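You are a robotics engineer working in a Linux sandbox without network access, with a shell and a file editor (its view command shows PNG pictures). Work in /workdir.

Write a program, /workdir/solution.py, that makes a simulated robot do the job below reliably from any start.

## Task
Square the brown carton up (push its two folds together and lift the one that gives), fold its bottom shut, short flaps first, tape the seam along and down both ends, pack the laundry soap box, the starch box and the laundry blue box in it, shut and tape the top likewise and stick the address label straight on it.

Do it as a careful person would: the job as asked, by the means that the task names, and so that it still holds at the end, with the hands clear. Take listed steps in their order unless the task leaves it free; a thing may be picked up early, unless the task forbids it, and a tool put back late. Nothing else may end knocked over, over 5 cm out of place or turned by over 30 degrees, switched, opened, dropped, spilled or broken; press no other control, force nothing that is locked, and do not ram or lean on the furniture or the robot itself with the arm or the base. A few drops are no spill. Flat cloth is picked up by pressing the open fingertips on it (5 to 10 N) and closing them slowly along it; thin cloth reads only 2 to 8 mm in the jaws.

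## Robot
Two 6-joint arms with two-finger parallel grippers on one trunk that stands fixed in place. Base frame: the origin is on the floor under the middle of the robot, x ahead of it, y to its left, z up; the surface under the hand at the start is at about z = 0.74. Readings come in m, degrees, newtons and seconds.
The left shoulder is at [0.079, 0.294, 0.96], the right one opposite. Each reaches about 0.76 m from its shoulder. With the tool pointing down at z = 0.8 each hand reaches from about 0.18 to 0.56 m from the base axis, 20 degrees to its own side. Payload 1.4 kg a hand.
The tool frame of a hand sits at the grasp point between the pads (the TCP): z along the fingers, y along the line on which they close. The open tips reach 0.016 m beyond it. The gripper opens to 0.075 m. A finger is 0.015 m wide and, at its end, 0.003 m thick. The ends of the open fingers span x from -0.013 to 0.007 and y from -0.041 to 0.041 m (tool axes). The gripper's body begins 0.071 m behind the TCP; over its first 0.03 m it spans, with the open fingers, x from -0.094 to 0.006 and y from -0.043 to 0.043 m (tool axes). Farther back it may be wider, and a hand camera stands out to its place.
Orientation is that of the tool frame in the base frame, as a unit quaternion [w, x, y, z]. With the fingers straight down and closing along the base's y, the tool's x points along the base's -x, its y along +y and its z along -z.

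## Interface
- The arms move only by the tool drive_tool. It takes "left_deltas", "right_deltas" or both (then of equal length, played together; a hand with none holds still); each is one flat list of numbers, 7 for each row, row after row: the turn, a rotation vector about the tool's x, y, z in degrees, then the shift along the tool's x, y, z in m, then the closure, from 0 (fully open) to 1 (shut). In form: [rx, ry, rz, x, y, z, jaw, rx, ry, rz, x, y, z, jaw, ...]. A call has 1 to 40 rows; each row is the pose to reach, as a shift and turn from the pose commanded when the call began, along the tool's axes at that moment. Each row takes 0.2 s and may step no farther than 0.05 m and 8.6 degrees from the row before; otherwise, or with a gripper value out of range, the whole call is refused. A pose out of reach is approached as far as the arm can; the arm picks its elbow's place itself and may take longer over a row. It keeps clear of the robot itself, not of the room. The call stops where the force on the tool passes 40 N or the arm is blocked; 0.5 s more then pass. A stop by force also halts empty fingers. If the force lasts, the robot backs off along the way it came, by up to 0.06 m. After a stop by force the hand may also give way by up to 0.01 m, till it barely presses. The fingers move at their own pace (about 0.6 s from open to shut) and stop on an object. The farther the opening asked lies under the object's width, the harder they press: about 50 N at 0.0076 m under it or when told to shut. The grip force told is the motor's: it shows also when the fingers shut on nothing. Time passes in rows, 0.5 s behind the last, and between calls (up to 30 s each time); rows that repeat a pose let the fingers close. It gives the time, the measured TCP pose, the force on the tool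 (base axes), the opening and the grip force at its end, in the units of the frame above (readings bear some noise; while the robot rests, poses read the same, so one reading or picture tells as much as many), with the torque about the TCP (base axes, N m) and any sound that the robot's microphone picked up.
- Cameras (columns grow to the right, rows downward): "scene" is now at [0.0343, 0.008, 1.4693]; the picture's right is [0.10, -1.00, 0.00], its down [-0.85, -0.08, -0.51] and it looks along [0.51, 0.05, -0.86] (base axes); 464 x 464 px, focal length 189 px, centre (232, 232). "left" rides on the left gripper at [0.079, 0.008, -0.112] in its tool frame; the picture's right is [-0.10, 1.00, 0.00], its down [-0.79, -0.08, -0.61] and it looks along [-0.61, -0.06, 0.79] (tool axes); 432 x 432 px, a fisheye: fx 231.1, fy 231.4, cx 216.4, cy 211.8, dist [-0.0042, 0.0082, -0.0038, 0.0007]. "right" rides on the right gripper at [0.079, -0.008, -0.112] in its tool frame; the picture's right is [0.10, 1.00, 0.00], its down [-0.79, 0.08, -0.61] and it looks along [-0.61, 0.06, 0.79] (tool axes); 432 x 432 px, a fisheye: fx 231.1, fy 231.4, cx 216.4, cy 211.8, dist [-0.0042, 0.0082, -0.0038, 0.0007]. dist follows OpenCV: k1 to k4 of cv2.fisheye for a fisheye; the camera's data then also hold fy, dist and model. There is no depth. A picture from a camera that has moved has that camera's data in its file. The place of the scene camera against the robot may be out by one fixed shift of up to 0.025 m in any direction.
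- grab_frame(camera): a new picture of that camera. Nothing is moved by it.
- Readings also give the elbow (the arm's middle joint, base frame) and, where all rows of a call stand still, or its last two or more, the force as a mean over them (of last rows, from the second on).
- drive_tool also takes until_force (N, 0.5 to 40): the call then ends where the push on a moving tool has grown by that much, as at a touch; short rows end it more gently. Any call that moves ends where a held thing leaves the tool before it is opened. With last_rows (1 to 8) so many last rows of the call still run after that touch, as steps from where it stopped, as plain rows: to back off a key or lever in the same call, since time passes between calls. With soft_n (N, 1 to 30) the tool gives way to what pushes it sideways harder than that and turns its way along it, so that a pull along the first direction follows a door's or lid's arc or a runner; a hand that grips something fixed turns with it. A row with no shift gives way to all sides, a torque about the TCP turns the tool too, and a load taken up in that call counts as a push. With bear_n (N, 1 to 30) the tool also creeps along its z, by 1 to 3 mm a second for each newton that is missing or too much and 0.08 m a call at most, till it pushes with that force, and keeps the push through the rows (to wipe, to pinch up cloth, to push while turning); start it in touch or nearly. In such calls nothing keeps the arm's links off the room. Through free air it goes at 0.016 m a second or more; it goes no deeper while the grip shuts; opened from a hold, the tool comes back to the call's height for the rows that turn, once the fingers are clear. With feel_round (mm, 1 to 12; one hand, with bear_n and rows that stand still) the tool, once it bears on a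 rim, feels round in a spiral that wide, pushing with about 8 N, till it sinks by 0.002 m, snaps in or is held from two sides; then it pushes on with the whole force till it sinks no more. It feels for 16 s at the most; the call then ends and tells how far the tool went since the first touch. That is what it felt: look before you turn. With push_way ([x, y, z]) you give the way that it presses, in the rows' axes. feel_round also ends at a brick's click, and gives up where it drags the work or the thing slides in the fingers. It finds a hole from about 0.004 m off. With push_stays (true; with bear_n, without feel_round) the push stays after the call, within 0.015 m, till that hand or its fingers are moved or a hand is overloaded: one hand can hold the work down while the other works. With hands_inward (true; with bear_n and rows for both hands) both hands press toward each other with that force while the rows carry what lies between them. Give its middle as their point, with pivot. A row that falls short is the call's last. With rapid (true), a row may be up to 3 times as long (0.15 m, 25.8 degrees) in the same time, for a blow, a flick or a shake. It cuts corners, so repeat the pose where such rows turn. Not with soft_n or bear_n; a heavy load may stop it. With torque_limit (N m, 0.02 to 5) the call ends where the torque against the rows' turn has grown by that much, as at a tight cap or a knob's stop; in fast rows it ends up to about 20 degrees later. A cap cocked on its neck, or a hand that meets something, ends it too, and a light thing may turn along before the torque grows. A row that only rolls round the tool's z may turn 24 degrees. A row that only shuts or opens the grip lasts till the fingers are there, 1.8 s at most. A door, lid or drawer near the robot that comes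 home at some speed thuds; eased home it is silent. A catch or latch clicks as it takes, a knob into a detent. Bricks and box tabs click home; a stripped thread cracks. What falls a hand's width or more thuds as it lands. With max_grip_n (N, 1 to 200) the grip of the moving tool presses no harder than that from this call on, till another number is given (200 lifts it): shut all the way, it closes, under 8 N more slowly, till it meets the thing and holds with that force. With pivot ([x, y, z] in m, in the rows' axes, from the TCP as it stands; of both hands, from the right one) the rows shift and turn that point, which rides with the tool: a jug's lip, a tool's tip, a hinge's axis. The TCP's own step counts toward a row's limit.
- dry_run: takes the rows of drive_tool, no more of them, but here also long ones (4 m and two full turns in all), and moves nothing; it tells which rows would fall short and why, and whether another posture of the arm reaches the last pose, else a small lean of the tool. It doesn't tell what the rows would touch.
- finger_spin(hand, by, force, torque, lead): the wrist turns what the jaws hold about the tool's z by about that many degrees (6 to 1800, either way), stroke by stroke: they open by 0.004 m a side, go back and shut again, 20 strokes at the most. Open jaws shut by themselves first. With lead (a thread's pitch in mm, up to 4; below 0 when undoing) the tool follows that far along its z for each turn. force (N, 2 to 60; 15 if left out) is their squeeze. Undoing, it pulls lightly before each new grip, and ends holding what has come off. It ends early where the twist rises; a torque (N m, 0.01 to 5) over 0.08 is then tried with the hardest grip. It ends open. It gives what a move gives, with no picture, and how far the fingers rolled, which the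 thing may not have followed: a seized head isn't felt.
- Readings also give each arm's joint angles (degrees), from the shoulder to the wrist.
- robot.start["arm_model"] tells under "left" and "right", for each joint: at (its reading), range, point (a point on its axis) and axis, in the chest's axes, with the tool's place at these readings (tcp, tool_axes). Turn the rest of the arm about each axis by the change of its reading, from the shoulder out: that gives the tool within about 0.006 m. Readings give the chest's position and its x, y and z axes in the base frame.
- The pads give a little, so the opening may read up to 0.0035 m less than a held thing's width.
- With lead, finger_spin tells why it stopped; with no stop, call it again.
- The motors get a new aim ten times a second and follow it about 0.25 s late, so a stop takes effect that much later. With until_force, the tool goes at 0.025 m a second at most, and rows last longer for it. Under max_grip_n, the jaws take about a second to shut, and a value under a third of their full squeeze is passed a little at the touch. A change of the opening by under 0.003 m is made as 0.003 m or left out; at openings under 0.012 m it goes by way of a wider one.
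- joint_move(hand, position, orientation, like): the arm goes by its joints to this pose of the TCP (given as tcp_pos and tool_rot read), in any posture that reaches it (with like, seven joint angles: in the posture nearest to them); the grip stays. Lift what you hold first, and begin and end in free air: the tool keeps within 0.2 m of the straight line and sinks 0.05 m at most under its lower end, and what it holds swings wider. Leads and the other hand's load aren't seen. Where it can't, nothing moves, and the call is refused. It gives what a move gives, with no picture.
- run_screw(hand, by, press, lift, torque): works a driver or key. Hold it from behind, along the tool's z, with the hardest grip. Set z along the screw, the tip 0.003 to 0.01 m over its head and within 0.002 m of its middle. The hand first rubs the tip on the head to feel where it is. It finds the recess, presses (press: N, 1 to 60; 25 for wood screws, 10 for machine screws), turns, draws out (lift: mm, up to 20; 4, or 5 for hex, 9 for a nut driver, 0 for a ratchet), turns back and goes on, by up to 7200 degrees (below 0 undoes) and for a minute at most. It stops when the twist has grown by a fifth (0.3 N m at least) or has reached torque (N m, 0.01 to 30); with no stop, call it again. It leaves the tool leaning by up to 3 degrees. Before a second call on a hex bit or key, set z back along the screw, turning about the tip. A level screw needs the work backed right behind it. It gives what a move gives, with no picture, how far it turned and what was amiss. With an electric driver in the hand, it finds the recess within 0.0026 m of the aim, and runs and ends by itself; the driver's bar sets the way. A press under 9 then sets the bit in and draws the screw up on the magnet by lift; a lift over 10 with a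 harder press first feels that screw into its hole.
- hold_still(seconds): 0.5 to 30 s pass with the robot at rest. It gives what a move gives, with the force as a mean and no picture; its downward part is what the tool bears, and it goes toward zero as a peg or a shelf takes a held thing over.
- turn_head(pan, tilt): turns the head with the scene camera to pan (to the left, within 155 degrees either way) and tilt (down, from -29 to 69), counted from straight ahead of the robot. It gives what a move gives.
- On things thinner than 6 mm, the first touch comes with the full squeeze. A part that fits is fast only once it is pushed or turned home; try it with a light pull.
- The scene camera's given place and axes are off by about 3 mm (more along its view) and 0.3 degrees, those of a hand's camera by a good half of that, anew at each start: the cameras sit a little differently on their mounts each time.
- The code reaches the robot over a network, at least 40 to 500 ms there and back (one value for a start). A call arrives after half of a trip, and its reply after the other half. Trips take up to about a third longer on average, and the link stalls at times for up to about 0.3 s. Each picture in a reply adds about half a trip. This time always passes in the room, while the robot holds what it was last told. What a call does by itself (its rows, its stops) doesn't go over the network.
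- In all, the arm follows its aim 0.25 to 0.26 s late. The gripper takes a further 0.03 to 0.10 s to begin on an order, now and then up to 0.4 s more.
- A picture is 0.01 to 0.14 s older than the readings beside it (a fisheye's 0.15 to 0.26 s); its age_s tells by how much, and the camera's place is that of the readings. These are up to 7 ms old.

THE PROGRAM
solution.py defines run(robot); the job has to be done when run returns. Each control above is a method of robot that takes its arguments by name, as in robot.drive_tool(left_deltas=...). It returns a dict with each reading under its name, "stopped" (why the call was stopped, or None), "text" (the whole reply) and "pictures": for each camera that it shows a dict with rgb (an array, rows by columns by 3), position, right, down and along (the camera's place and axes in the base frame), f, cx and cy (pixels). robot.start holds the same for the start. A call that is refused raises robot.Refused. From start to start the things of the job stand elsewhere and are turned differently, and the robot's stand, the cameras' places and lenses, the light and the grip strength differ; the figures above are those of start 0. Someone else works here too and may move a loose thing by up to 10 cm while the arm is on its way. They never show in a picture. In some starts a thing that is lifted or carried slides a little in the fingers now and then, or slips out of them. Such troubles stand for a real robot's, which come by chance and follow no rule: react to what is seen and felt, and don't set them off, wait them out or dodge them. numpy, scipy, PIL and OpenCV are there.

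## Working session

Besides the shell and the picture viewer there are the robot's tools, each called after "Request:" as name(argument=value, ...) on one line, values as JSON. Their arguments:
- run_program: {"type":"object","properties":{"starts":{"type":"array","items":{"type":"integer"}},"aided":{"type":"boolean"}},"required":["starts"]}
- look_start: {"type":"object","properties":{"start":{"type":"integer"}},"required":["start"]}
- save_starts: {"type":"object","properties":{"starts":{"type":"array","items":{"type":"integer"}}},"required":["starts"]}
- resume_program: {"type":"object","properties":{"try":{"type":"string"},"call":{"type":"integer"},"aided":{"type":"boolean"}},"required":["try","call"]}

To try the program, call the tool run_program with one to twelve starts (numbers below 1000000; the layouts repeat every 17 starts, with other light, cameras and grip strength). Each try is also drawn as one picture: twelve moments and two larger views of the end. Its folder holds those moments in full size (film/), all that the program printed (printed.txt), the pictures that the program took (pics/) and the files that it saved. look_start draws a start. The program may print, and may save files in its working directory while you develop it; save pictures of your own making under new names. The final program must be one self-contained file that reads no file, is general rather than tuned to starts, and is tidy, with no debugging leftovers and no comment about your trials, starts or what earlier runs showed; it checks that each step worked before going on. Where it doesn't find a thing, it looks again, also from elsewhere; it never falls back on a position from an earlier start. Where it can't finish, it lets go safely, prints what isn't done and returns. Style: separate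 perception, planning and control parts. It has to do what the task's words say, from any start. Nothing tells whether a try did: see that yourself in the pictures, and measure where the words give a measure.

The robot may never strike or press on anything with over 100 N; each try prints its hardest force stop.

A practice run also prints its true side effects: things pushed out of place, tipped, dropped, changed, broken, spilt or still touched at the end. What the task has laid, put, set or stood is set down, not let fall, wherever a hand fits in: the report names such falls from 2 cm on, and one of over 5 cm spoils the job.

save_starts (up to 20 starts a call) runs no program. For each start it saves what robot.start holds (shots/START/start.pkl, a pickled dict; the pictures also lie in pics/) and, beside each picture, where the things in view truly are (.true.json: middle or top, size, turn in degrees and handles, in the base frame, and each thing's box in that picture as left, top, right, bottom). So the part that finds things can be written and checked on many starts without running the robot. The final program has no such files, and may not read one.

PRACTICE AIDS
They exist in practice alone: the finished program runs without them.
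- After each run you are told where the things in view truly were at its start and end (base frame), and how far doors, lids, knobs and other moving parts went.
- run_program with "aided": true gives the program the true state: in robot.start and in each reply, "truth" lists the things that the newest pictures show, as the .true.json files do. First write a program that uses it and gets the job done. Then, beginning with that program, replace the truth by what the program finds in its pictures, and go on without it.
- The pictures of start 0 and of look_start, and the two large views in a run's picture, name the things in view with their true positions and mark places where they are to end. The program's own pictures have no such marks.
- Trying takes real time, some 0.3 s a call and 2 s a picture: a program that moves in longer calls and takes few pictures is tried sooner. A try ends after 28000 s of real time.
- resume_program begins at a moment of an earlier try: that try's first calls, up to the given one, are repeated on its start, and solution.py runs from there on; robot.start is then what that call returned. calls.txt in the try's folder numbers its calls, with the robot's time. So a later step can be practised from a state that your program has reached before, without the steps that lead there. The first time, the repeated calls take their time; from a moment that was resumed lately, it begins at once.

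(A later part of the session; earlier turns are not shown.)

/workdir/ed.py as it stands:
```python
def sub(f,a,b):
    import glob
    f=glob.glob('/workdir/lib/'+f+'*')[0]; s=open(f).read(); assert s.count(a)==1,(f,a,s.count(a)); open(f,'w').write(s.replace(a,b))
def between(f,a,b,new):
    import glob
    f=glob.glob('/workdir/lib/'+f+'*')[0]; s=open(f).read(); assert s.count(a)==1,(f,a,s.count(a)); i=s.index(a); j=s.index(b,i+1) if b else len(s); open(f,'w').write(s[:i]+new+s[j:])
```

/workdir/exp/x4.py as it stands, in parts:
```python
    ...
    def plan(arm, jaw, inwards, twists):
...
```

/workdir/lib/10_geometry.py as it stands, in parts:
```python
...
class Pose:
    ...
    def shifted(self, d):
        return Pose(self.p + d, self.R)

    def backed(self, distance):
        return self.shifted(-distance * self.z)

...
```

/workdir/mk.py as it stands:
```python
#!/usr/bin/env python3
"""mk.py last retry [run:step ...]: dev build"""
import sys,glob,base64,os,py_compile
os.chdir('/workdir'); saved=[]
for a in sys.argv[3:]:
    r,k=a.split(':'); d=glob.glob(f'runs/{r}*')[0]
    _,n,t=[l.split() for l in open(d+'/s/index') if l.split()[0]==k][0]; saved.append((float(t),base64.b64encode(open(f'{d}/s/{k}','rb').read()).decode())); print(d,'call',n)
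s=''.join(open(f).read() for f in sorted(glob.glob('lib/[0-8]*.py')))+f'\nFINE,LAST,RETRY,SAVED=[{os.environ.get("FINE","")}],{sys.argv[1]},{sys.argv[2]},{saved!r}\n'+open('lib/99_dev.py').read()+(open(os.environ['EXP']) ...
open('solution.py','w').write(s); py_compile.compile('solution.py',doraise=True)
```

```bash
cd /workdir && cat lib/52_moves.py
```

```text
# ============================================================================
# Planning: the moves of the job. A plan gives poses from what is known when it is called.
# ============================================================================


def tip_on(point, R):
    """The pose with axes R whose shut fingertips stand on the level of `point`."""
    return tool_at(point + (0.007 * abs(R[2, 0]) + 0.003 * abs(R[2, 1])) * Z, R, TIP)


TIP_CORNERS = TIP + np.array(list(product((-0.007, 0.007), (-0.003, 0.003), (0.0,))))


def plan_squaring(scene, last):
    """A corner of a fingertip on each fold of the flat carton; as it opens, the carton is moved to where there is room.

    Returns each hand's choice, whose plan gives the pose and the fold's place for an angle, and the carton's shift.
    """
    carton, start = scene.carton, max(scene.carton.square, FLAT)

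    def finger(arm, along, shift, fore, lean, turn, high_lean):
        def axes(outward, turn):
            return rot(Y, turn) @ rot(Z, -arm.side * outward) @ rot(X, -fore) @ frame(-Y, -Z)

        def foremost(R):
            corners = TIP_CORNERS @ R.T
            index = np.argmin(arm.side * corners[:, 0])
            return TIP_CORNERS[index], corners[index, 1] - corners[:, 1].min()

        def at(angle, out=0.0, up=0.0):
            moved, R = carton.pose * Pose(shift * ramp(angle, max(30, start), 88)), axes(np.interp(angle, (12, 75), (lean, high_lean)), turn)
            corner, height = foremost(R)
            fold = vec(LENGTH / 2, height - CARD, along) if arm.side > 0 else vec(-LENGTH / 2 - WIDTH * cos(angle), WIDTH * sin(angle), along)
            point = moved(fold + vec(arm.side * out, up - WIDTH / 2, 0))
            return tool_at(point, moved.R @ R, corner), point

        if max(foremost(axes(lean, turn + error))[1] for error in (-7, 7)) > 0.0055:
            return None, ()
        if opened.gap(carried((carton.pose * Pose(shift)).inv() * at(90)[0], SHUT_HAND[-CAMERA:])) < 0.01:
            return None, ()
        keys = ((start, 0.012), (start, 0.012, 0.04), (max(start, 45),), (90,), (90, 0.03, 0.03) if arm.side > 0 else (last,))
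        return at, (at(*key)[0] for key in keys)

    def place_cost(shift):
        shape, pose = Carton(), carton.pose * Pose(shift)
        shape.values[SQUARE] = last
        crowded = lack(others.gap(cover(shape.blocks(pose))), 0.025)
        remote = lack(pose(-0.12 * Z)[0] - 0.22, 0.1) + lack(pose.p[1] + 0.38, 0.14)
        return 25 * crowded + 15 * norm(shift) + 12 * remote + 25 * (table_margin(scene, pose.p[None]) < 0.04)

    others, table = Room.of(scene, None, (carton, scene.table)), Room([scene.table])
    opened = Room(scene.imagine(Pose(), {}).carton.blocks())
    shifts = [vec(-slide, 0, ahead) for slide in np.arange(0, 0.14, 0.03) for ahead in np.arange(-0.03, 0.13, 0.03)]
    shifts = sorted(((place_cost(shift), shift) for shift in shifts), key=lambda item: item[0])
    best = (2 * NO_CHOICE.cost, NO_CHOICE, NO_CHOICE)
    for (cost_a, shift), (cost_b, along) in product(shifts[:10], around(0, 0.03, 1, 1.5)):
        cost, choices = cost_a + cost_b, []
        for arm in scene.arms:
            if cost < best[0]:
                choices.append(choose(arm, partial(finger, arm, along, shift), others, table, best=NO_CHOICE._replace(cost=best[0] - cost),
                                      fore=ranked(0.7, 15, 0, 30, 45) + [(2, -15)], turn=ranked(0.0, 0, 15, -15) + [(1.5, 30), (1.5, -30)],
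                                      lean=ranked(1.0, 38, 30, 46) + [(5.0, 22)],
                                      high_lean=ranked(1.0, 35, 45, 55, 65) if arm.side > 0 else ranked(1.0, 35, 25, 45)))
                cost += choices[-1].cost
        if cost < best[0] and all(choice.plan for choice in choices):
            best = (cost, *choices, shift)
    return need(best[1], "reach the left fold"), need(best[2], "reach the right fold"), best[3]


def standing(place, yaw, end):
    """The carton's pose on the table with that end up; with its bottom up it stands on the top flaps."""
    return Pose((*place[:2], TABLE_Z + HEIGHT / 2 + (FLAP if end == BOTTOM else CARD / 2)), frame(end * Z, heading(yaw)))


def swept_cost(scene, poses):
    room = Room.of(scene, None, (scene.carton, scene.table))
    return 25 * lack(room.gap(np.vstack([cover(scene.carton.blocks(pose)) for pose in poses])), 0.02)


def pinch(skew, camera, along, height):
    """The tool in a flap's frame as it pinches the flap: from the free edge at `skew` 0, from an end at 90."""
    return tool_at(vec(along, 0, height), rot(Y, skew) @ frame(-Z, camera * X), vec(0, 0, 0.012))


def upper_wall(carton):
    return max(range(4), key=lambda wall: (carton.pose * carton.wall(wall)[0]).p[2])


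Turn = namedtuple("Turn", "entry poses goal")


def plan_turn(scene, end, goal):
    """One hand pinches the upper flap of the lying carton and stands the carton up at `goal`, or half a turn from it."""
    carton, wall = scene.carton, upper_wall(scene.carton)
    start, axis = carton.pose, cross(end * carton.pose.z, Z)
    times, others = np.linspace(0, 1, 11), Room(carton.blocks_but(end, wall))

    def build(way, camera, skew, bend, ease):
        height = np.interp(abs(skew), (36, 60), (0.035, 0.054))
        grip = pinch(skew, camera, 0, height)
        hanging = min(0.7 * bend + 14, 0) - 6   # the flap's angle as the carton hangs from it
        poses = [pose * carton.flap(end, wall, angle) * grip for pose, angle in zip(way[1:], np.interp(times, (0, ease), (bend, hanging)))]

        def entry(reach=height):
            """The open hand with its tips so far from the flap's crease, and the pinch."""
            held = carton.pose * carton.flap(end, wall, bend) * grip
            flap = carton.pose * carton.flap(end, wall, carton.angle(end, wall))
            return tool_at(flap(reach * Z), held.R, TIP), held

        if others.gap(carried(entry()[0], OPEN_HAND)) < 0.006:
            return None, ()
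        return Turn(entry, poses + [way[-1] * carton.flap(end, wall, hanging) * grip], way[-1]), [entry(FLAP + 0.025)[0], *poses[::2], poses[-1]]

    best = NO_CHOICE
    for flip, wait, lift in product((0, 180), (0.0, 0.3, 0.6), (0.025, 0.05)):
        yaw = wrap(yaw_of(goal.x) + flip - yaw_of(rot(axis, 90) @ start.x))
        if abs(yaw) < 130:
            turns = [rot(Z, yaw * ramp(t, wait, 1)) @ rot(axis, 90 * ramp(t, 0, 0.8)) @ start.R for t in times]
            way = [start] + [carton.resting(start.p + t * (goal.p - start.p), R, lift * ramp(t, 0, 0.2)) for t, R in zip(times, turns)]
            way.append(goal.turned(rot(Z, flip)))
            cost = swept_cost(scene, way[2:]) + 30 * lift
            for arm in scene.arms:
                best = choose(arm, build, Room.of(scene, arm, (carton, *scene.arms)), best=best, way=[(cost, way)], camera=ranked(0, 1, -1),
                              skew=around(0, 12, 6, 0.8), bend=ranked(1.0, -25, -35, -15, -45, -5), ease=ranked(0.2, 0.5, 0.9))
    return need(best, "stand the carton up")


def plan_sliding(scene, end, goal):
    """One hand pinches an open flap of the standing carton and slides it to `goal`. The plan gives the pose for a share of the way."""
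    carton, best = scene.carton, NO_CHOICE

    def build(wall, skew, camera):
        def at(share):
            held = carton.flap(end, wall, carton.angle(end, wall)) * pinch(skew, camera, 0.001 * skew, 0.054)
            return carton.pose.toward(goal, share) * held

        clear = Room(carton.blocks_but(end, wall)).gap(carried(at(0), hand_balls(0.04))) > 0.004
        return at if clear else None, (pose for share in (0, 1) for pose in (at(share), at(share).backed(0.05)))

    walls = [(3 * (wall in SHORT_WALLS), wall) for wall in range(4) if carton.angle(end, wall) < 55]
    for arm in scene.arms:
        best = choose(arm, build, Room.of(scene, arm, (carton, *scene.arms)), best=best, wall=walls, skew=around(0, 15, 4, 0.3), camera=ranked(0, 1, -1))
    return need(best, "slide the carton back to the place of work")


def crease_moment(wall, angle):
    return (0.55 if wall in SHORT_WALLS else 0.8) * math.radians(0.384 * angle + 4.7)


FINGER_BACK = unit((-0.045, 0, -0.05))
STROKE = (0, 10, 20, 30, 41, 52, 62, 72, 80, 90, 100, 110, 118, 126, 134)   # far past shut, since the crease springs back
HALF_SHUT = 44   # a long flap at this angle keeps the short ones down


def plan_stroke(scene, end, wall):
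    """The sloping back of the shut fingers rides a short flap down. The plan gives the pose and the load for an angle."""
    carton = scene.carton

    def build(side, along, roll):
        def at(angle):
            hinge, flap = carton.pose * carton.hinge(end, wall), carton.pose * carton.flap(end, wall, angle)
            tilt = np.interp(angle, (0, 50, 70, 80, 100, 122), (27, 37, 40, 38, 28, 20))
            lap = 0.024 * (angle <= 42 + tilt)
            point = flap(vec(along, -CARD / 2, FLAP - 0.024 + lap))
            force = 1.0 + crease_moment(wall, max(angle, 12)) / max(hinge.inv()(point)[1], 0.017)
            R = rot(hinge.y, side) @ pointing(yaw_of(hinge.y), -tilt, roll)
            return tool_at(point, R, TIP - 0.008 * X + lap * FINGER_BACK), (-force * Z, point)

        return at, (at(angle)[0] for angle in (70, 0, 50, STROKE[-1]))

    best = NO_CHOICE
    for arm in scene.arms[::-1]:
        best = choose(arm, build, Room.of(scene, arm, (carton, *scene.arms)), Room(carton.blocks_but(end, *SHORT_WALLS)), best=best,
                      side=around(0, 8, 3, 0.7), along=around(0, 0.01, 2, 0.8), roll=around(0, 15, 2, 0.7))
    return need(best, "fold a short flap")


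def plan_flap_pinch(scene, end, wall, blocks, lasts):
    """The left hand pinches a long flap at its near end, to fold it nearly shut. The plan gives the pose for an angle."""
    carton = scene.carton
    near = -np.sign((carton.pose * carton.hinge(end, wall)).x @ seam_of(carton, end).x)

    def build(skew, last):
        def at(angle):
            return carton.pose * carton.flap(end, wall, angle) * pinch(near * skew, near, near * 0.074, 0.056)

        start = at(carton.angle(end, wall))
        return at, (at(last), at(HALF_SHUT), start, start.backed(0.05))

    room = Room.of(scene, scene.left, (carton, scene.right))
    return need(choose(scene.left, build, room, Room(blocks), hand_balls(CARD), skew=around(60, 6, 3, 0.4), last=lasts), "pinch a long flap")


def plan_holding(scene, end, wall, balls):
    """The right hand's open fingers hold both short flaps down next to the long flap `wall`. The plan takes the height."""
    carton = scene.carton

    def build(lean, inset, turn):
        def at(height):
            hinge = carton.pose * carton.hinge(end, wall)
            return tool_at(hinge(vec(0, inset, height)), pointing(yaw_of(hinge.y) + turn, lean), TIP - 0.003 * X)

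        return at, (at(0), at(0.09))

    room, near = Room.of(scene, scene.right, (carton, scene.left), balls), Room(carton.blocks_but(end, *SHORT_WALLS))
    return need(choose(scene.right, build, room, near, OPEN_HAND, lean=around(15, 5, 2, 1.0), inset=ranked(1.5, 0.04, 0.045, 0.035),
                       turn=around(0, 12, 1, 2.0)), "hold the short flaps")


def plan_press(scene, end, wall, balls):
    """The right hand's shut fingertips press a half shut long flap down. The plan gives pose and point for an angle."""
    carton = scene.carton

    def build(along, turn, lean):
        def at(angle, up=0.0):
            point = (carton.pose * carton.flap(end, wall, angle))(vec(0, -CARD / 2, 0.05)) + along * seam_of(carton, end).x + up * Z
            R = pointing(yaw_of(-(carton.pose * carton.hinge(end, wall)).y) + turn, lean)
            return tool_at(point, R, TIP + 0.007 * X), point

        return at, (at(90)[0], at(HALF_SHUT, 0.03)[0])

    room = Room.of(scene, scene.right, (carton, scene.left), balls)
    return need(choose(scene.right, build, room, Room(carton.blocks_but(end, wall, *SHORT_WALLS)), along=around(0.025, 0.015, 1, 0.5),
                       turn=around(0, 12, 2, 0.5), lean=around(10, 6, 2, 0.5)), "press a long flap down")


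def long_walls(carton):
    """The long wall on the left arm's side, then the other."""
    return sorted(LONG_WALLS, key=lambda wall: -(carton.pose * carton.wall(wall)[0]).p @ seam_of(carton, TOP).y)


def plan_long_flaps(scene, end):
    """The left hand's pinch on each long flap, the right hand's hold on the short flaps and its press on the first long one."""
    carton, (first, second) = scene.carton, long_walls(scene.carton)
    pinches = (plan_flap_pinch(scene, end, first, carton.blocks_but(end, first, *SHORT_WALLS), ranked(1.0, 76, 70, 64, 58)),
               plan_flap_pinch(scene, end, second, carton.blocks()[:4], ranked(1.5, 78, 74, 70)))
    early = body_at(scene.left, [pinches[0].plan(0), pinches[0].plan(HALF_SHUT + 10)])
    late = body_at(scene.left, [pinches[1].plan(0), *(choice.plan(choice.values["last"]) for choice in pinches)])
    return *pinches, plan_holding(scene, end, second, early), plan_press(scene, end, first, late)


def seam_of(carton, end):
    """A frame on the middle of the shut flaps, with x to the end that is far from the left arm and z up."""
    pose = carton.pose
    return Pose(pose(end * (HEIGHT + CARD) / 2 * Z), frame(Z, pose.x * np.sign(pose.x @ heading(-50))))


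def plan_pincer(scene, end):
    """The left hand's fingers press both long flaps down at the near end. The plan gives pose, point and opening as they go from 0 to 1."""
    carton = scene.carton

    def build(tilt, along):
        def at(progress, up=0.0):
            seam = seam_of(carton, end)
            angles = [90 - (1 - progress) * (90 - min(carton.angle(end, wall), 60)) for wall in long_walls(carton)]
            spots = [(side * (FLAP + CARD / 2 * cos(angle) - 0.058 * sin(angle)), 0.058 * cos(angle) + CARD / 2 * (sin(angle) - 1))
                     for side, angle in zip((1, -1), angles)]
            point = seam(vec(along, *np.mean(spots, axis=0) + (0, up)))
            return tool_at(point, pointing(yaw_of(seam.x), tilt), TIP + 0.002 * X), point, min(spots[0][0] - spots[1][0], FULL_OPENING)

        return at, (at(1)[0], at(0, 0.03)[0])

    room = Room.of(scene, scene.left, (carton, scene.gun, scene.right), gun_sweep(scene, end, GUN_KEYS[:4]))
    return need(choose(scene.left, build, room, hand=hand_balls(0.03), tilt=around(45, 7, 3, 0.5), along=ranked(1.0, -0.055, -0.065, -0.045)),
                "hold the seam")


def plan_touch(scene, arm, balls, **ranges):
    """A pose in which the shut fingertips stand on a point of the carton, with the arm clear of `balls`."""
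    def build(point, azimuth, tilt, roll):
        pose = tip_on(point, pointing(azimuth, tilt, roll))
        return pose, (pose, pose.shifted(0.03 * Z))

    room = Room.of(scene, arm, (scene.carton, scene.gun, *scene.arms), balls)
    return need(choose(arm, build, room, Room(scene.carton.blocks()[:4]), **ranges), "press on the carton")


def plan_view(scene, arms, target, azimuth, elevation, distance):
    """A pose from which the camera of one of the arms sees a point from about that direction."""
    def build(arm, azimuth, elevation, distance, roll, aside):
        sight = -(cos(elevation) * heading(azimuth) + sin(elevation) * Z)
        camera = Pose(target - distance * sight, rot(sight, roll) @ frame(sight, heading(azimuth + 90)) @ rot(X, aside))
        pose = camera * scene.lens[arm].inv()
        return pose, [pose]

    best = NO_CHOICE
    for arm in arms:
        best = choose(arm, partial(build, arm), Room.of(scene, arm, scene.arms), best=best, azimuth=around(azimuth, 20, 2, 1.0),
                      elevation=around(elevation, 12, 2, 1.0), distance=ranked(1.0, distance, distance + 0.04, distance + 0.08),
                      roll=around(0, 45, 4, 0.1), aside=ranked(0.3, -22, -32, -12))
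    return need(best, "have a close look")


def gun_at(seam, x, z, lean):
    """The gun's pose with its roller at x, z of the seam's frame, leaning toward the near end."""
    return seam * tool_at(vec(x, 0, z), rot(Y, -lean) @ frame(-Y, -Z), ROLLER)


GUN_KEYS = ((0.135, -0.03, 14), (0.116, -0.045, 11), (0.1, 0.018, 13), (0.025, 0.012, 20), (-0.035, 0.012, 28),
            (-0.096, 0.012, 42), (-0.12, 0.005, 57), (-0.116, -0.055, 53), (-0.123, -0.06, 38))


def handle_grip(turn, tilt, along=-0.055):
    """The tool in the gun's frame, tilted toward the nose; at `turn` 180 the camera rides on the nose's side."""
    return Pose((along, HANDLE.pose.p[1], -0.002), pointing(0, tilt, turn))


TAPING_GRIP = handle_grip(180, 15)


def gun_sweep(scene, end, keys):
    """Balls over the right arm and the gun at these places along the seam."""
    seam, load = seam_of(scene.carton, end), np.vstack([hand_balls(0.02), carried(TAPING_GRIP.inv(), scene.gun.balls())])
    return body_at(scene.right, [gun_at(seam, *key) * TAPING_GRIP for key in keys], load)


def plan_anchor(scene, end):
    """The left hand holds the carton down beside the tape while the gun goes down the near end."""
    seam = seam_of(scene.carton, end)
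    points = [(cost, seam(vec(x, 0.054, 0))) for cost, x in ranked(0.5, -0.045, -0.065, -0.02)]
    return plan_touch(scene, scene.left, gun_sweep(scene, end, GUN_KEYS[3:]), point=points, azimuth=around(-100, 10, 3, 0.2),
                      tilt=ranked(0.7, 58, 65, 72), roll=around(0, 45, 1, 0.3))


HANGING = 60   # the angle at which the carton hangs from the two fingertips that lay it over


def plan_squeeze(scene):
    """A fingertip on each of two opposite walls lifts the carton till it hangs aslant, and rolls it down with its flaps to the robot.

    Returns the carton's way and each hand's choice, whose plan gives the hand's pose for a place in that way.
    """
    carton, start = scene.carton, scene.carton.pose
    best = (2 * NO_CHOICE.cost, None, [NO_CHOICE])
    for (axis, span, depth), (cost_a, yaw), (cost_b, slide) in product(((start.x, LENGTH, WIDTH), (start.y, WIDTH, LENGTH)), around(0, 20, 2, 0.7),
                                                                       ranked(1.0, 0.05, 0.02, 0.08, -0.01)):
        left = axis * np.sign(axis[1])
        ahead = cross(left, Z)
        spot = start.p - 0.011 * Z + 0.045 * rot(left, -HANGING) @ Z
        edge = start.inv()(start.p + (depth / 2 + CARD) * ahead - (HEIGHT / 2 + FLAP) * Z)
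        goal = carton.resting(start.p + slide * X, rot(Z, yaw) @ rot(left, 90) @ start.R)
        rolling = [goal.turned(rot(rot(Z, yaw) @ left, angle - 90), goal(edge)) for angle in np.linspace(HANGING, 90, 4)]
        lifting = [carton.resting(start.toward(rolling[0], t).p, rot(Z, yaw * t) @ rot(left, HANGING * t) @ start.R, 0.008) for t in np.linspace(0, 1, 5)]
        way = [start, *lifting, *rolling]
        cost, choices = cost_a + cost_b + swept_cost(scene, way), []
        for arm in scene.arms:
            def build(inward, dip, camera, outward=arm.side * left, ahead=ahead, spot=spot + arm.side * (span / 2 + CARD) * left, way=way):
                along = cos(dip) * ahead - sin(dip) * Z
                R = frame(cos(inward) * along - sin(inward) * outward, camera * cross(along, outward))

                def at(index, out=0.0):
                    turned = way[min(index, len(way) - 4)].R @ start.R.T
                    return tool_at((way[index] * start.inv())(spot + (out + 0.003 * cos(inward)) * outward), turned @ R, TIP)

                return at, [at(0, 0.03), at(3), at(5), at(len(way) - 1), at(len(way) - 1, 0.03)]

            if cost < best[0]:
                choices.append(choose(arm, build, Room.of(scene, arm, (carton, *scene.arms)), inward=ranked(0.7, 50, 60, 40, 70, 32),
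                                      dip=around(45, 15, 4, 0.3), camera=ranked(0, 1, -1)))
                cost += choices[-1].cost + NO_CHOICE.cost * (choices[-1].plan is None)
        if cost < best[0]:
            best = (cost, way, choices)
    return best[1], [need(choice, "lay the carton over") for choice in best[2]]


BOX_DEPTH, BOX_DROP, PACKING_TILT = 0.012, 0.01, -15
SLOTS = (vec(-0.04, 0.0), vec(0.047, 0.029), vec(0.047, -0.03))


def leaning(grip, lean):
    """A grip for where there is no other, with one finger higher; the thing tips to lie flat between the pads as they close."""
    return grip.turned(rot(cross(grip.y, Z), lean), grip(0.008 * Z))


def box_grip(box, turn, tilt):
    """The tool in a box's frame; with a tilt below 0 the camera is raised."""
    return tool_at((box.height - BOX_DEPTH) * Z, pointing(turn, tilt), TIP)


def box_width(box, turn):
    return box.parts()[0].size[1 if turn % 180 == 0 else 0]


Carry = namedtuple("Carry", "grip width above goal")


def plan_packing(scene, box, pose):
    """The right hand takes a box from `pose`, if that is given, to its place in the carton. `above` and `goal` give the box's poses."""
    carton, slot = scene.carton, SLOTS[scene.boxes.index(box)]
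    width = box_width(box, 0)

    def inside():
        return Pose(carton.pose.p, seam_of(carton, TOP).R)

    def build(turn, tilt, lean, splay, swing):
        grip, side = box_grip(box, turn, tilt), np.sign(slot[1]) or 1
        R = rot(X, side * lean) @ rot(Z, turn + 180 * (slot[0] > 0) + side * splay)
        level = 1.5 * CARD + BOX_DROP - HEIGHT / 2 + box.height * cos(lean) + width / 2 * abs(sin(lean))
        above = Pose((slot[0], slot[1] / 2, HEIGHT / 2 + FLAP + box.height + 0.02), rot(X, swing) @ R)
        plan = Carry(grip, width, lambda: inside() * above, lambda: inside() * Pose((*slot, level), R))
        taking = [pose * grip, (pose * grip).backed(0.07), pose.shifted(0.06 * Z) * grip] if pose else []
        if any(walls.gap(carried(key, OPEN_HAND)) < 0.015 for key in taking):
            return None, ()
        return plan, [plan.above().toward(plan.goal(), t) * grip for t in (0, 0.6, 1)] + taking

    walls = Room(carton.blocks())
    room, near = Room.of(scene, scene.right, (box, carton, scene.table, scene.left)), Room(carton.blocks() + [scene.table])
    return choose(scene.right, build, room, near, hand_balls(width + 0.006), turn=ranked(0, 0, 180), tilt=around(PACKING_TILT, 4, 1, 0.3),
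                  lean=ranked(0.5, 8, 14, 3) if slot[1] else around(0, 7, 2, 0.7), splay=ranked(1.0, 5, 9) if slot[1] else [(0, 0)],
                  swing=around(0, 12, 1, 1.0))


def plan_carry(scene, box, start, goal, cost, best):
    """Takes a box from one place on the table to another, if that can be done better than `best`."""
    def build(flip, turn, tilt, lean):
        grip, place = box_grip(box, turn, tilt), goal.turned(rot(Z, flip))
        plan = Carry(leaning(grip, lean), box_width(box, turn), lambda: place.shifted(0.06 * Z), lambda: place)
        return plan, (start * plan.grip, start.shifted(0.06 * Z) * plan.grip, place * grip, plan.above() * grip)

    turns = ranked(0, 0, 180) + [(3, 90), (3, 270)] * int(box_width(box, 90) < 0.065)
    for arm in scene.arms:
        best = choose(arm, build, Room.of(scene, arm, (box, scene.table, *scene.arms)), Room([scene.table]), OPEN_HAND, best,
                      flip=[(cost, 0), (cost, 180)], turn=turns, tilt=ranked(0.5, 10, 20, 0, 30, -10, 40, 50), lean=around(0, 12, 1, 12))
    return best


def free_spots(scene, box):
    """Ranked poses for a box on the table, the best of them between the two arms and well clear of other things."""
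    room = Room.of(scene, None, (box, scene.table))
    spots = [Pose((x, y, box.pose.p[2]), rot(Z, yaw)) for x in np.arange(0.24, 0.55, 0.03) for y in np.arange(-0.48, 0.36, 0.03) for yaw in range(0, 180, 20)]
    spots = [(10 * norm(spot.p[:2] - (0.36, 0.02)) + 20 * lack(room.gap(cover(box.hull(spot))), 0.05), spot) for spot in spots
             if table_margin(scene, box.hull(spot)[0].corners()) > 0.025]
    return sorted((item for item in spots if item[0] < 15), key=lambda item: item[0])


def plan_clearing(scene, box):
    """Takes a box away from the place of work."""
    best = POOR_CHOICE
    for cost, spot in [item for item in free_spots(scene, box) if norm(item[1].p[:2] - WORK_PLACE) > ELBOW_ROOM + 0.05][:80]:
        best = plan_carry(scene, box, box.pose, spot, cost, best)
    return need(best, f"take the {box.name}")


def plan_handing_on(scene, box):
    """Takes a box to a place from which the right hand can pack it, or at least to one from which that hand can take it there."""
    spots, ready, best = free_spots(scene, box), [], POOR_CHOICE
    for cost, spot in spots:
        if len(ready) < 60 and max(scene.right.margin(spot * box_grip(box, turn, PACKING_TILT)) for turn in (0, 180)) > 4:
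            ready.append((cost + plan_packing(scene, box, spot).cost, spot))
    ready.sort(key=lambda item: item[0])
    for cost, spot in ready:
        best = plan_carry(scene, box, box.pose, spot, cost, best)
    for (cost, relay), (later, spot) in product(spots[:120], ready[:10:4]):
        if cost + later + 10 < best.cost:
            best = plan_carry(scene, box, box.pose, relay, plan_carry(scene, box, relay, spot, cost + later + 10, best).cost, best)
    return need(best, f"take the {box.name}")


def table_margin(scene, points):
    """How far within the table's edges the points lie."""
    return float(np.min(scene.table.size[:2] / 2 - np.abs(scene.table.pose.inv()(points)[:, :2])))


Labelling = namedtuple("Labelling", "grip place twist")


def plan_label(scene):
    """The left hand takes the label's free end and lays it lengthwise on the top, toward the front wall as the leaflet shows.

    `grip` is the tool in the label's frame and `place` the label in the seam's; a label that is pinched aslant droops aside by `twist`.
    """
    carton, source, seam = scene.carton, scene.feeder.pose * LABEL.pose, seam_of(scene.carton, TOP)
    front = -np.sign(carton.pose.y @ seam.y)

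    def build(side, yaw, tilt, camera):
        R = frame(cos(tilt) * heading(90 + yaw) - sin(tilt) * Z, camera * heading(yaw))
        grip = tool_at(vec(np.clip(yaw / 30, -1, 1) * 0.022, 0.009 - LABEL.size[1] / 2, 0), R, vec(0, 0, 0.012))
        place = Pose((0, side * 0.024, 0.001), rot(Z, -90))
        taking, laying = source * grip, seam * place * grip
        keys = [taking, taking.backed(0.04), laying, laying.backed(0.04), laying.shifted(0.07 * Z)]
        clear = walls.gap(body_at(scene.left, keys[:2], hand)) > 0.01
        return Labelling(grip, place, 0.6 * tilt * sin(yaw)) if clear else None, keys

    room, walls, hand = Room.of(scene, scene.left, (scene.feeder, carton, scene.right)), Room(carton.blocks()), hand_balls(0.026)
    return need(choose(scene.left, build, room, hand=hand, side=ranked(4.0, front, -front), yaw=around(0, 15, 3, 2.0),
                       tilt=ranked(2.0, 14, 19, 24, 29), camera=ranked(0, 1, -1)), "take the label")


def plan_label_press(scene, place, balls):
    """The right hand's fingertips on the far half of the label."""
    spots = [(cost, place(y * Y)) for cost, y in ranked(1.0, 0.025, 0.04, 0.01)]
    return plan_touch(scene, scene.right, balls, point=spots, azimuth=around(yaw_of(place.p - scene.right.mount), 12, 5, 0.2),
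                      tilt=ranked(0.7, 10, 25, 40, 50, 58), roll=[(0, 0)])
```

```bash
cd /workdir && cat > e_.py <<'EOF'
from ed import *
sub('52',"        return plan, (start * plan.grip, start.shifted(0.06 * Z) * plan.grip, place * grip, plan.above() * grip)",
"""        ends = (start * plan.grip, place * grip)
        return plan, (key for end in ends for key in (end, end.backed(0.07), end.shifted(0.06 * Z)))""")
EOF
python3 e_.py; ./mk.py 30 1; OMP_NUM_THREADS=1 timeout 500 python3 fake.py 4 5 | grep -v covers
```

```text
4 sim 1170 calls 365 real 40 
5 sim 1152 calls 353 real 46 
```

Request:
run_program(starts=[15,16,4,5], aided=true)

```text
start 15: the program ran to its end; ended at 1143 s after 572 calls; force stops 0; side effects: none; picture: runs/091_start15/film.png
truly, at the start (base frame, m): laundry soap box middle [0.426, -0.081, 0.755], turned 23.0 degrees; brown carton inside top [0.489, -0.224, 0.813], turned -125.0 degrees; starch box middle [0.534, 0.229, 0.758], turned 71.0 degrees; laundry blue box middle [0.406, 0.125, 0.757], turned -14.0 degrees; address label middle [0.58, 0.085, 0.815], turned -99.0 degrees; brown carton front bottom flap middle [0.454, -0.201, 0.742], turned to 0.0 degrees (shut 90.0, open 0.0); brown carton left bottom flap middle [0.475, -0.178, 0.748], turned to 0.0 degrees (shut 90.0, open 0.0); brown carton back bottom flap middle [0.375, -0.316, 0.751], turned to 0.0 degrees (shut 90.0, open 0.0); brown carton right bottom flap middle [0.361, -0.343, 0.744], turned to -0.0 degrees (shut 90.0, open 0.0); brown carton left wall middle [0.54, -0.223, 0.748], turned to 2.0 degrees (shut 90.0, open 0.0); brown carton back wall middle [0.444, -0.363, 0.751], turned to 178.0 degrees (shut 90.0, open 0.0);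 brown carton left top flap middle [0.606, -0.269, 0.748], turned to 0.0 degrees (shut 90.0, open 0.0); brown carton back top flap middle [0.513, -0.411, 0.751], turned to 0.0 degrees (shut 90.0, open 0.0); label feeder middle [0.606, 0.081, 0.777], turned -99.0 degrees
truly, at the end (base frame, m): brown carton middle [0.392, -0.196, 0.79], turned 126.0 degrees; brown carton inside top [0.45, -0.153, 0.748], turned 126.0 degrees; address label middle [0.431, -0.164, 0.84], turned -143.0 degrees
truly, parts that move: brown carton front bottom flap turns from 90 (shut) to 0 (open) degrees: 0 at the start, -1.4 to 90.4 on the way, 90 at the end; brown carton left bottom flap turns from 90 (shut) to 0 (open) degrees: 0 at the start, 0 to 143.4 on the way, 89.7 at the end; brown carton back bottom flap turns from 90 (shut) to 0 (open) degrees: 0 at the start, -17.4 to 90.4 on the way, 90 at the end; brown carton right bottom flap turns from 90 (shut) to 0 (open) degrees: -0 at the start, -1.5 to 144 on the way, 89.7 at the end; brown carton left wall turns from 90 (shut) to 0 (open) degrees: 2 at the start, 2 to 135 on the way, 88.6 at the end; brown carton back wall turns from 90 (shut) to 0 (open) degrees: 178 at the start, 45 to 178 on the way, 91.4 at the end; brown carton left top flap turns from 90 (shut) to 0 (open) degrees: 0 at the start, 0 to 130.2 on the way, 89.9 at the end; brown carton back top flap turns from 90 (shut) to 0 (open) degrees: 0 at the start, -18.9 to 90.3 on the way, 90.2 at the end
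The label covers 103% of its size on the carton and is 0.0 degrees off straight.
done 20

start 16: the program ran to its end; ended at 476 s after 237 calls; force stops 0; side effects: none; picture: runs/091_start16/film.png
truly, at the start (base frame, m): brown carton middle [0.504, -0.197, 0.742], turned -83.0 degrees; laundry soap box middle [0.443, 0.046, 0.755], turned 3.0 degrees; brown carton inside top [0.462, -0.202, 0.813], turned -83.0 degrees; starch box middle [0.579, -0.018, 0.758], turned 142.0 degrees; laundry blue box middle [0.678, 0.075, 0.757], turned 169.0 degrees; address label middle [0.7, -0.056, 0.815], turned -102.0 degrees; brown carton left bottom flap middle [0.421, -0.177, 0.748], turned to 0.0 degrees (shut 90.0, open 0.0); brown carton front bottom flap middle [0.421, -0.208, 0.742], turned to 0.0 degrees (shut 90.0, open 0.0); brown carton left wall middle [0.5, -0.167, 0.748], turned to 2.0 degrees (shut 90.0, open 0.0); brown carton back bottom flap middle [0.438, -0.346, 0.751], turned to 0.0 degrees (shut 90.0, open 0.0); brown carton back wall middle [0.522, -0.336, 0.751], turned to 178.0 degrees (shut 90.0, open 0.0); brown carton left top flap middle [0.58, -0.157, 0.748], turned to 0.0 degrees (shut 90.0, open 0.0); brown carton front top flap middle [0.587, -0.187, 0.742], turned to 0.0 degrees (shut 90.0, open 0.0)
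truly, at the end (base frame, m): brown carton middle [0.476, -0.043, 0.915], turned -41.0 degrees; laundry soap box middle [0.443, 0.047, 0.755], turned 2.0 degrees; starch box middle [0.579, -0.018, 0.758], turned 142.0 degrees; laundry blue box middle [0.678, 0.075, 0.757], turned 169.0 degrees; address label middle [0.7, -0.056, 0.815], turned -102.0 degrees; blue tape gun middle [0.448, -0.621, 0.769], turned 30.0 degrees
truly, parts that move: brown carton left bottom flap turns from 90 (shut) to 0 (open) degrees: 0 at the start, 0 to 143.1 on the way, 82.3 at the end; brown carton front bottom flap turns from 90 (shut) to 0 (open) degrees: 0 at the start, -1.4 to 45.9 on the way, 22.8 at the end; brown carton left wall turns from 90 (shut) to 0 (open) degrees: 2 at the start, 2 to 135 on the way, 89.9 at the end; brown carton back bottom flap turns from 90 (shut) to 0 (open) degrees: 0 at the start, -19.2 to 64.4 on the way, 23.1 at the end; brown carton back wall turns from 90 (shut) to 0 (open) degrees: 178 at the start, 45 to 178 on the way, 90.1 at the end; brown carton left top flap turns from 90 (shut) to 0 (open) degrees: 0 at the start, 0 to 1.7 on the way, 1.5 at the end; brown carton front top flap turns from 90 (shut) to 0 (open) degrees: 0 at the start, -0.6 to 1.9 on the way, 1.4 at the end; brown carton back top flap turns from 90 (shut) to 0 (open) degrees: 0 at the start, -4.3 to 0.7 on the way, -0.8 at the end
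Mishap: the carton is not where it should be
Mishap: the carton is not where it should be
Mishap: can't find the starch box
Mishap: can't find the starch box
Mishap: can't find the starch box
FAILED 7 tape the bottom can't find the starch box

start 4: the program ran to its end; ended at 952 s after 553 calls; force stops 0; side effects: none; picture: runs/091_start4/film.png
truly, at the start (base frame, m): brown carton middle [0.47, -0.187, 0.742], turned -85.0 degrees; laundry soap box middle [0.387, 0.256, 0.755], turned -7.0 degrees; brown carton inside top [0.428, -0.191, 0.813], turned -85.0 degrees; starch box middle [0.484, 0.056, 0.758], turned 106.0 degrees; laundry blue box middle [0.477, -0.032, 0.757], turned 16.0 degrees; address label middle [0.588, 0.15, 0.815], turned -97.0 degrees; brown carton left bottom flap middle [0.388, -0.165, 0.748], turned to 0.0 degrees (shut 90.0, open 0.0); brown carton front bottom flap middle [0.387, -0.195, 0.742], turned to 0.0 degrees (shut 90.0, open 0.0); brown carton left wall middle [0.467, -0.157, 0.748], turned to 2.0 degrees (shut 90.0, open 0.0); brown carton back bottom flap middle [0.4, -0.334, 0.751], turned to 0.0 degrees (shut 90.0, open 0.0); brown carton left top flap middle [0.547, -0.149, 0.748], turned to 0.0 degrees (shut 90.0, open 0.0); brown carton back wall middle [0.484, -0.326, 0.751], turned to 178.0 degrees (shut 90.0, open 0.0); brown carton front top flap middle [0.554, -0.179, 0.742], turned to 0.0 degrees (shut 90.0, open 0.0); brown carton back top flap middle [0.567, -0.318, 0.751], turned to 0.0 degrees (shut 90.0, open 0.0)
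truly, at the end (base frame, m): brown carton middle [0.494, -0.112, 0.79], turned -54.0 degrees; brown carton inside top [0.436, -0.155, 0.748], turned -54.0 degrees; address label middle [0.457, -0.139, 0.84], turned -144.0 degrees; blue tape gun middle [0.493, -0.506, 0.769], turned 5.0 degrees
truly, parts that move: brown carton left bottom flap turns from 90 (shut) to 0 (open) degrees: 0 at the start, 0 to 143.3 on the way, 89.7 at the end; brown carton front bottom flap turns from 90 (shut) to 0 (open) degrees: 0 at the start, -1.5 to 90.3 on the way, 90 at the end; brown carton left wall turns from 90 (shut) to 0 (open) degrees: 2 at the start, 2 to 135 on the way, 89.5 at the end; brown carton back bottom flap turns from 90 (shut) to 0 (open) degrees: 0 at the start, -17 to 90.4 on the way, 90 at the end; brown carton left top flap turns from 90 (shut) to 0 (open) degrees: 0 at the start, 0 to 133.9 on the way, 90 at the end; brown carton back wall turns from 90 (shut) to 0 (open) degrees: 178 at the start, 45 to 178 on the way, 90.5 at the end; brown carton front top flap turns from 90 (shut) to 0 (open) degrees: 0 at the start, -20 to 90.4 on the way, 90.3 at the end; brown carton back top flap turns from 90 (shut) to 0 (open) degrees: 0 at the start, -0.4 to 90.3 on the way, 90 at the end
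The label covers 104% of its size on the carton and is 0.0 degrees off straight.
done 20

start 5: the program ran to its end; ended at 1112 s after 575 calls; force stops 0; side effects: none; picture: runs/091_start5/film.png
truly, at the start (base frame, m): brown carton middle [0.431, -0.103, 0.742], turned -56.0 degrees; laundry soap box middle [0.341, 0.11, 0.755], turned -89.0 degrees; brown carton inside top [0.396, -0.127, 0.813], turned -56.0 degrees; starch box middle [0.489, 0.152, 0.758], turned 89.0 degrees; laundry blue box middle [0.408, 0.132, 0.757], turned -81.0 degrees; address label middle [0.597, 0.08, 0.815], turned -90.0 degrees; brown carton left bottom flap middle [0.347, -0.123, 0.748], turned to 0.0 degrees (shut 90.0, open 0.0); brown carton front bottom flap middle [0.361, -0.15, 0.742], turned to 0.0 degrees (shut 90.0, open 0.0); brown carton left wall middle [0.414, -0.078, 0.748], turned to 2.0 degrees (shut 90.0, open 0.0); brown carton back bottom flap middle [0.438, -0.266, 0.751], turned to 0.0 degrees (shut 90.0, open 0.0); brown carton left top flap middle [0.481, -0.034, 0.748], turned to 0.0 degrees (shut 90.0, open 0.0); brown carton front top flap middle [0.5, -0.057, 0.742], turned to 0.0 degrees (shut 90.0, open 0.0); brown carton back wall middle [0.508, -0.22, 0.751], turned to 178.0 degrees (shut 90.0, open 0.0); brown carton back top flap middle [0.578, -0.173, 0.751], turned to 0.0 degrees (shut 90.0, open 0.0); label feeder middle [0.623, 0.08, 0.777], turned -90.0 degrees
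truly, at the end (base frame, m): brown carton middle [0.505, -0.123, 0.79], turned -54.0 degrees; brown carton inside top [0.447, -0.165, 0.748], turned -54.0 degrees; address label middle [0.466, -0.152, 0.84], turned -144.0 degrees; brown carton back wall middle [0.393, -0.212, 0.79], turned to 92.8 degrees (shut 90.0, open 0.0); blue tape gun middle [0.497, -0.503, 0.769], turned 6.0 degrees
truly, parts that move: brown carton left bottom flap turns from 90 (shut) to 0 (open) degrees: 0 at the start, 0 to 141.6 on the way, 89.7 at the end; brown carton front bottom flap turns from 90 (shut) to 0 (open) degrees: 0 at the start, -1.5 to 90.4 on the way, 90 at the end; brown carton left wall turns from 90 (shut) to 0 (open) degrees: 2 at the start, 2 to 135 on the way, 87.2 at the end; brown carton back bottom flap turns from 90 (shut) to 0 (open) degrees: 0 at the start, -17.4 to 90.3 on the way, 90 at the end; brown carton left top flap turns from 90 (shut) to 0 (open) degrees: 0 at the start, 0 to 131.9 on the way, 90 at the end; brown carton front top flap turns from 90 (shut) to 0 (open) degrees: 0 at the start, -19.2 to 90.3 on the way, 90.3 at the end; brown carton back wall turns from 90 (shut) to 0 (open) degrees: 178 at the start, 45 to 178 on the way, 92.8 at the end; brown carton back top flap turns from 90 (shut) to 0 (open) degrees: 0 at the start, -0.5 to 90.4 on the way, 90.1 at the end
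Mishap: the laundry soap box is not where it should be
Mishap: a move was stopped in row 5 (right hand): the held thing left the tool; the commanded pose is now the measured one
The label covers 107% of its size on the carton and is 0.0 degrees off straight.
Mishap: a move was stopped in row 7 (right hand): the held thing left the tool; the commanded pose is now the measured one
done 20
```

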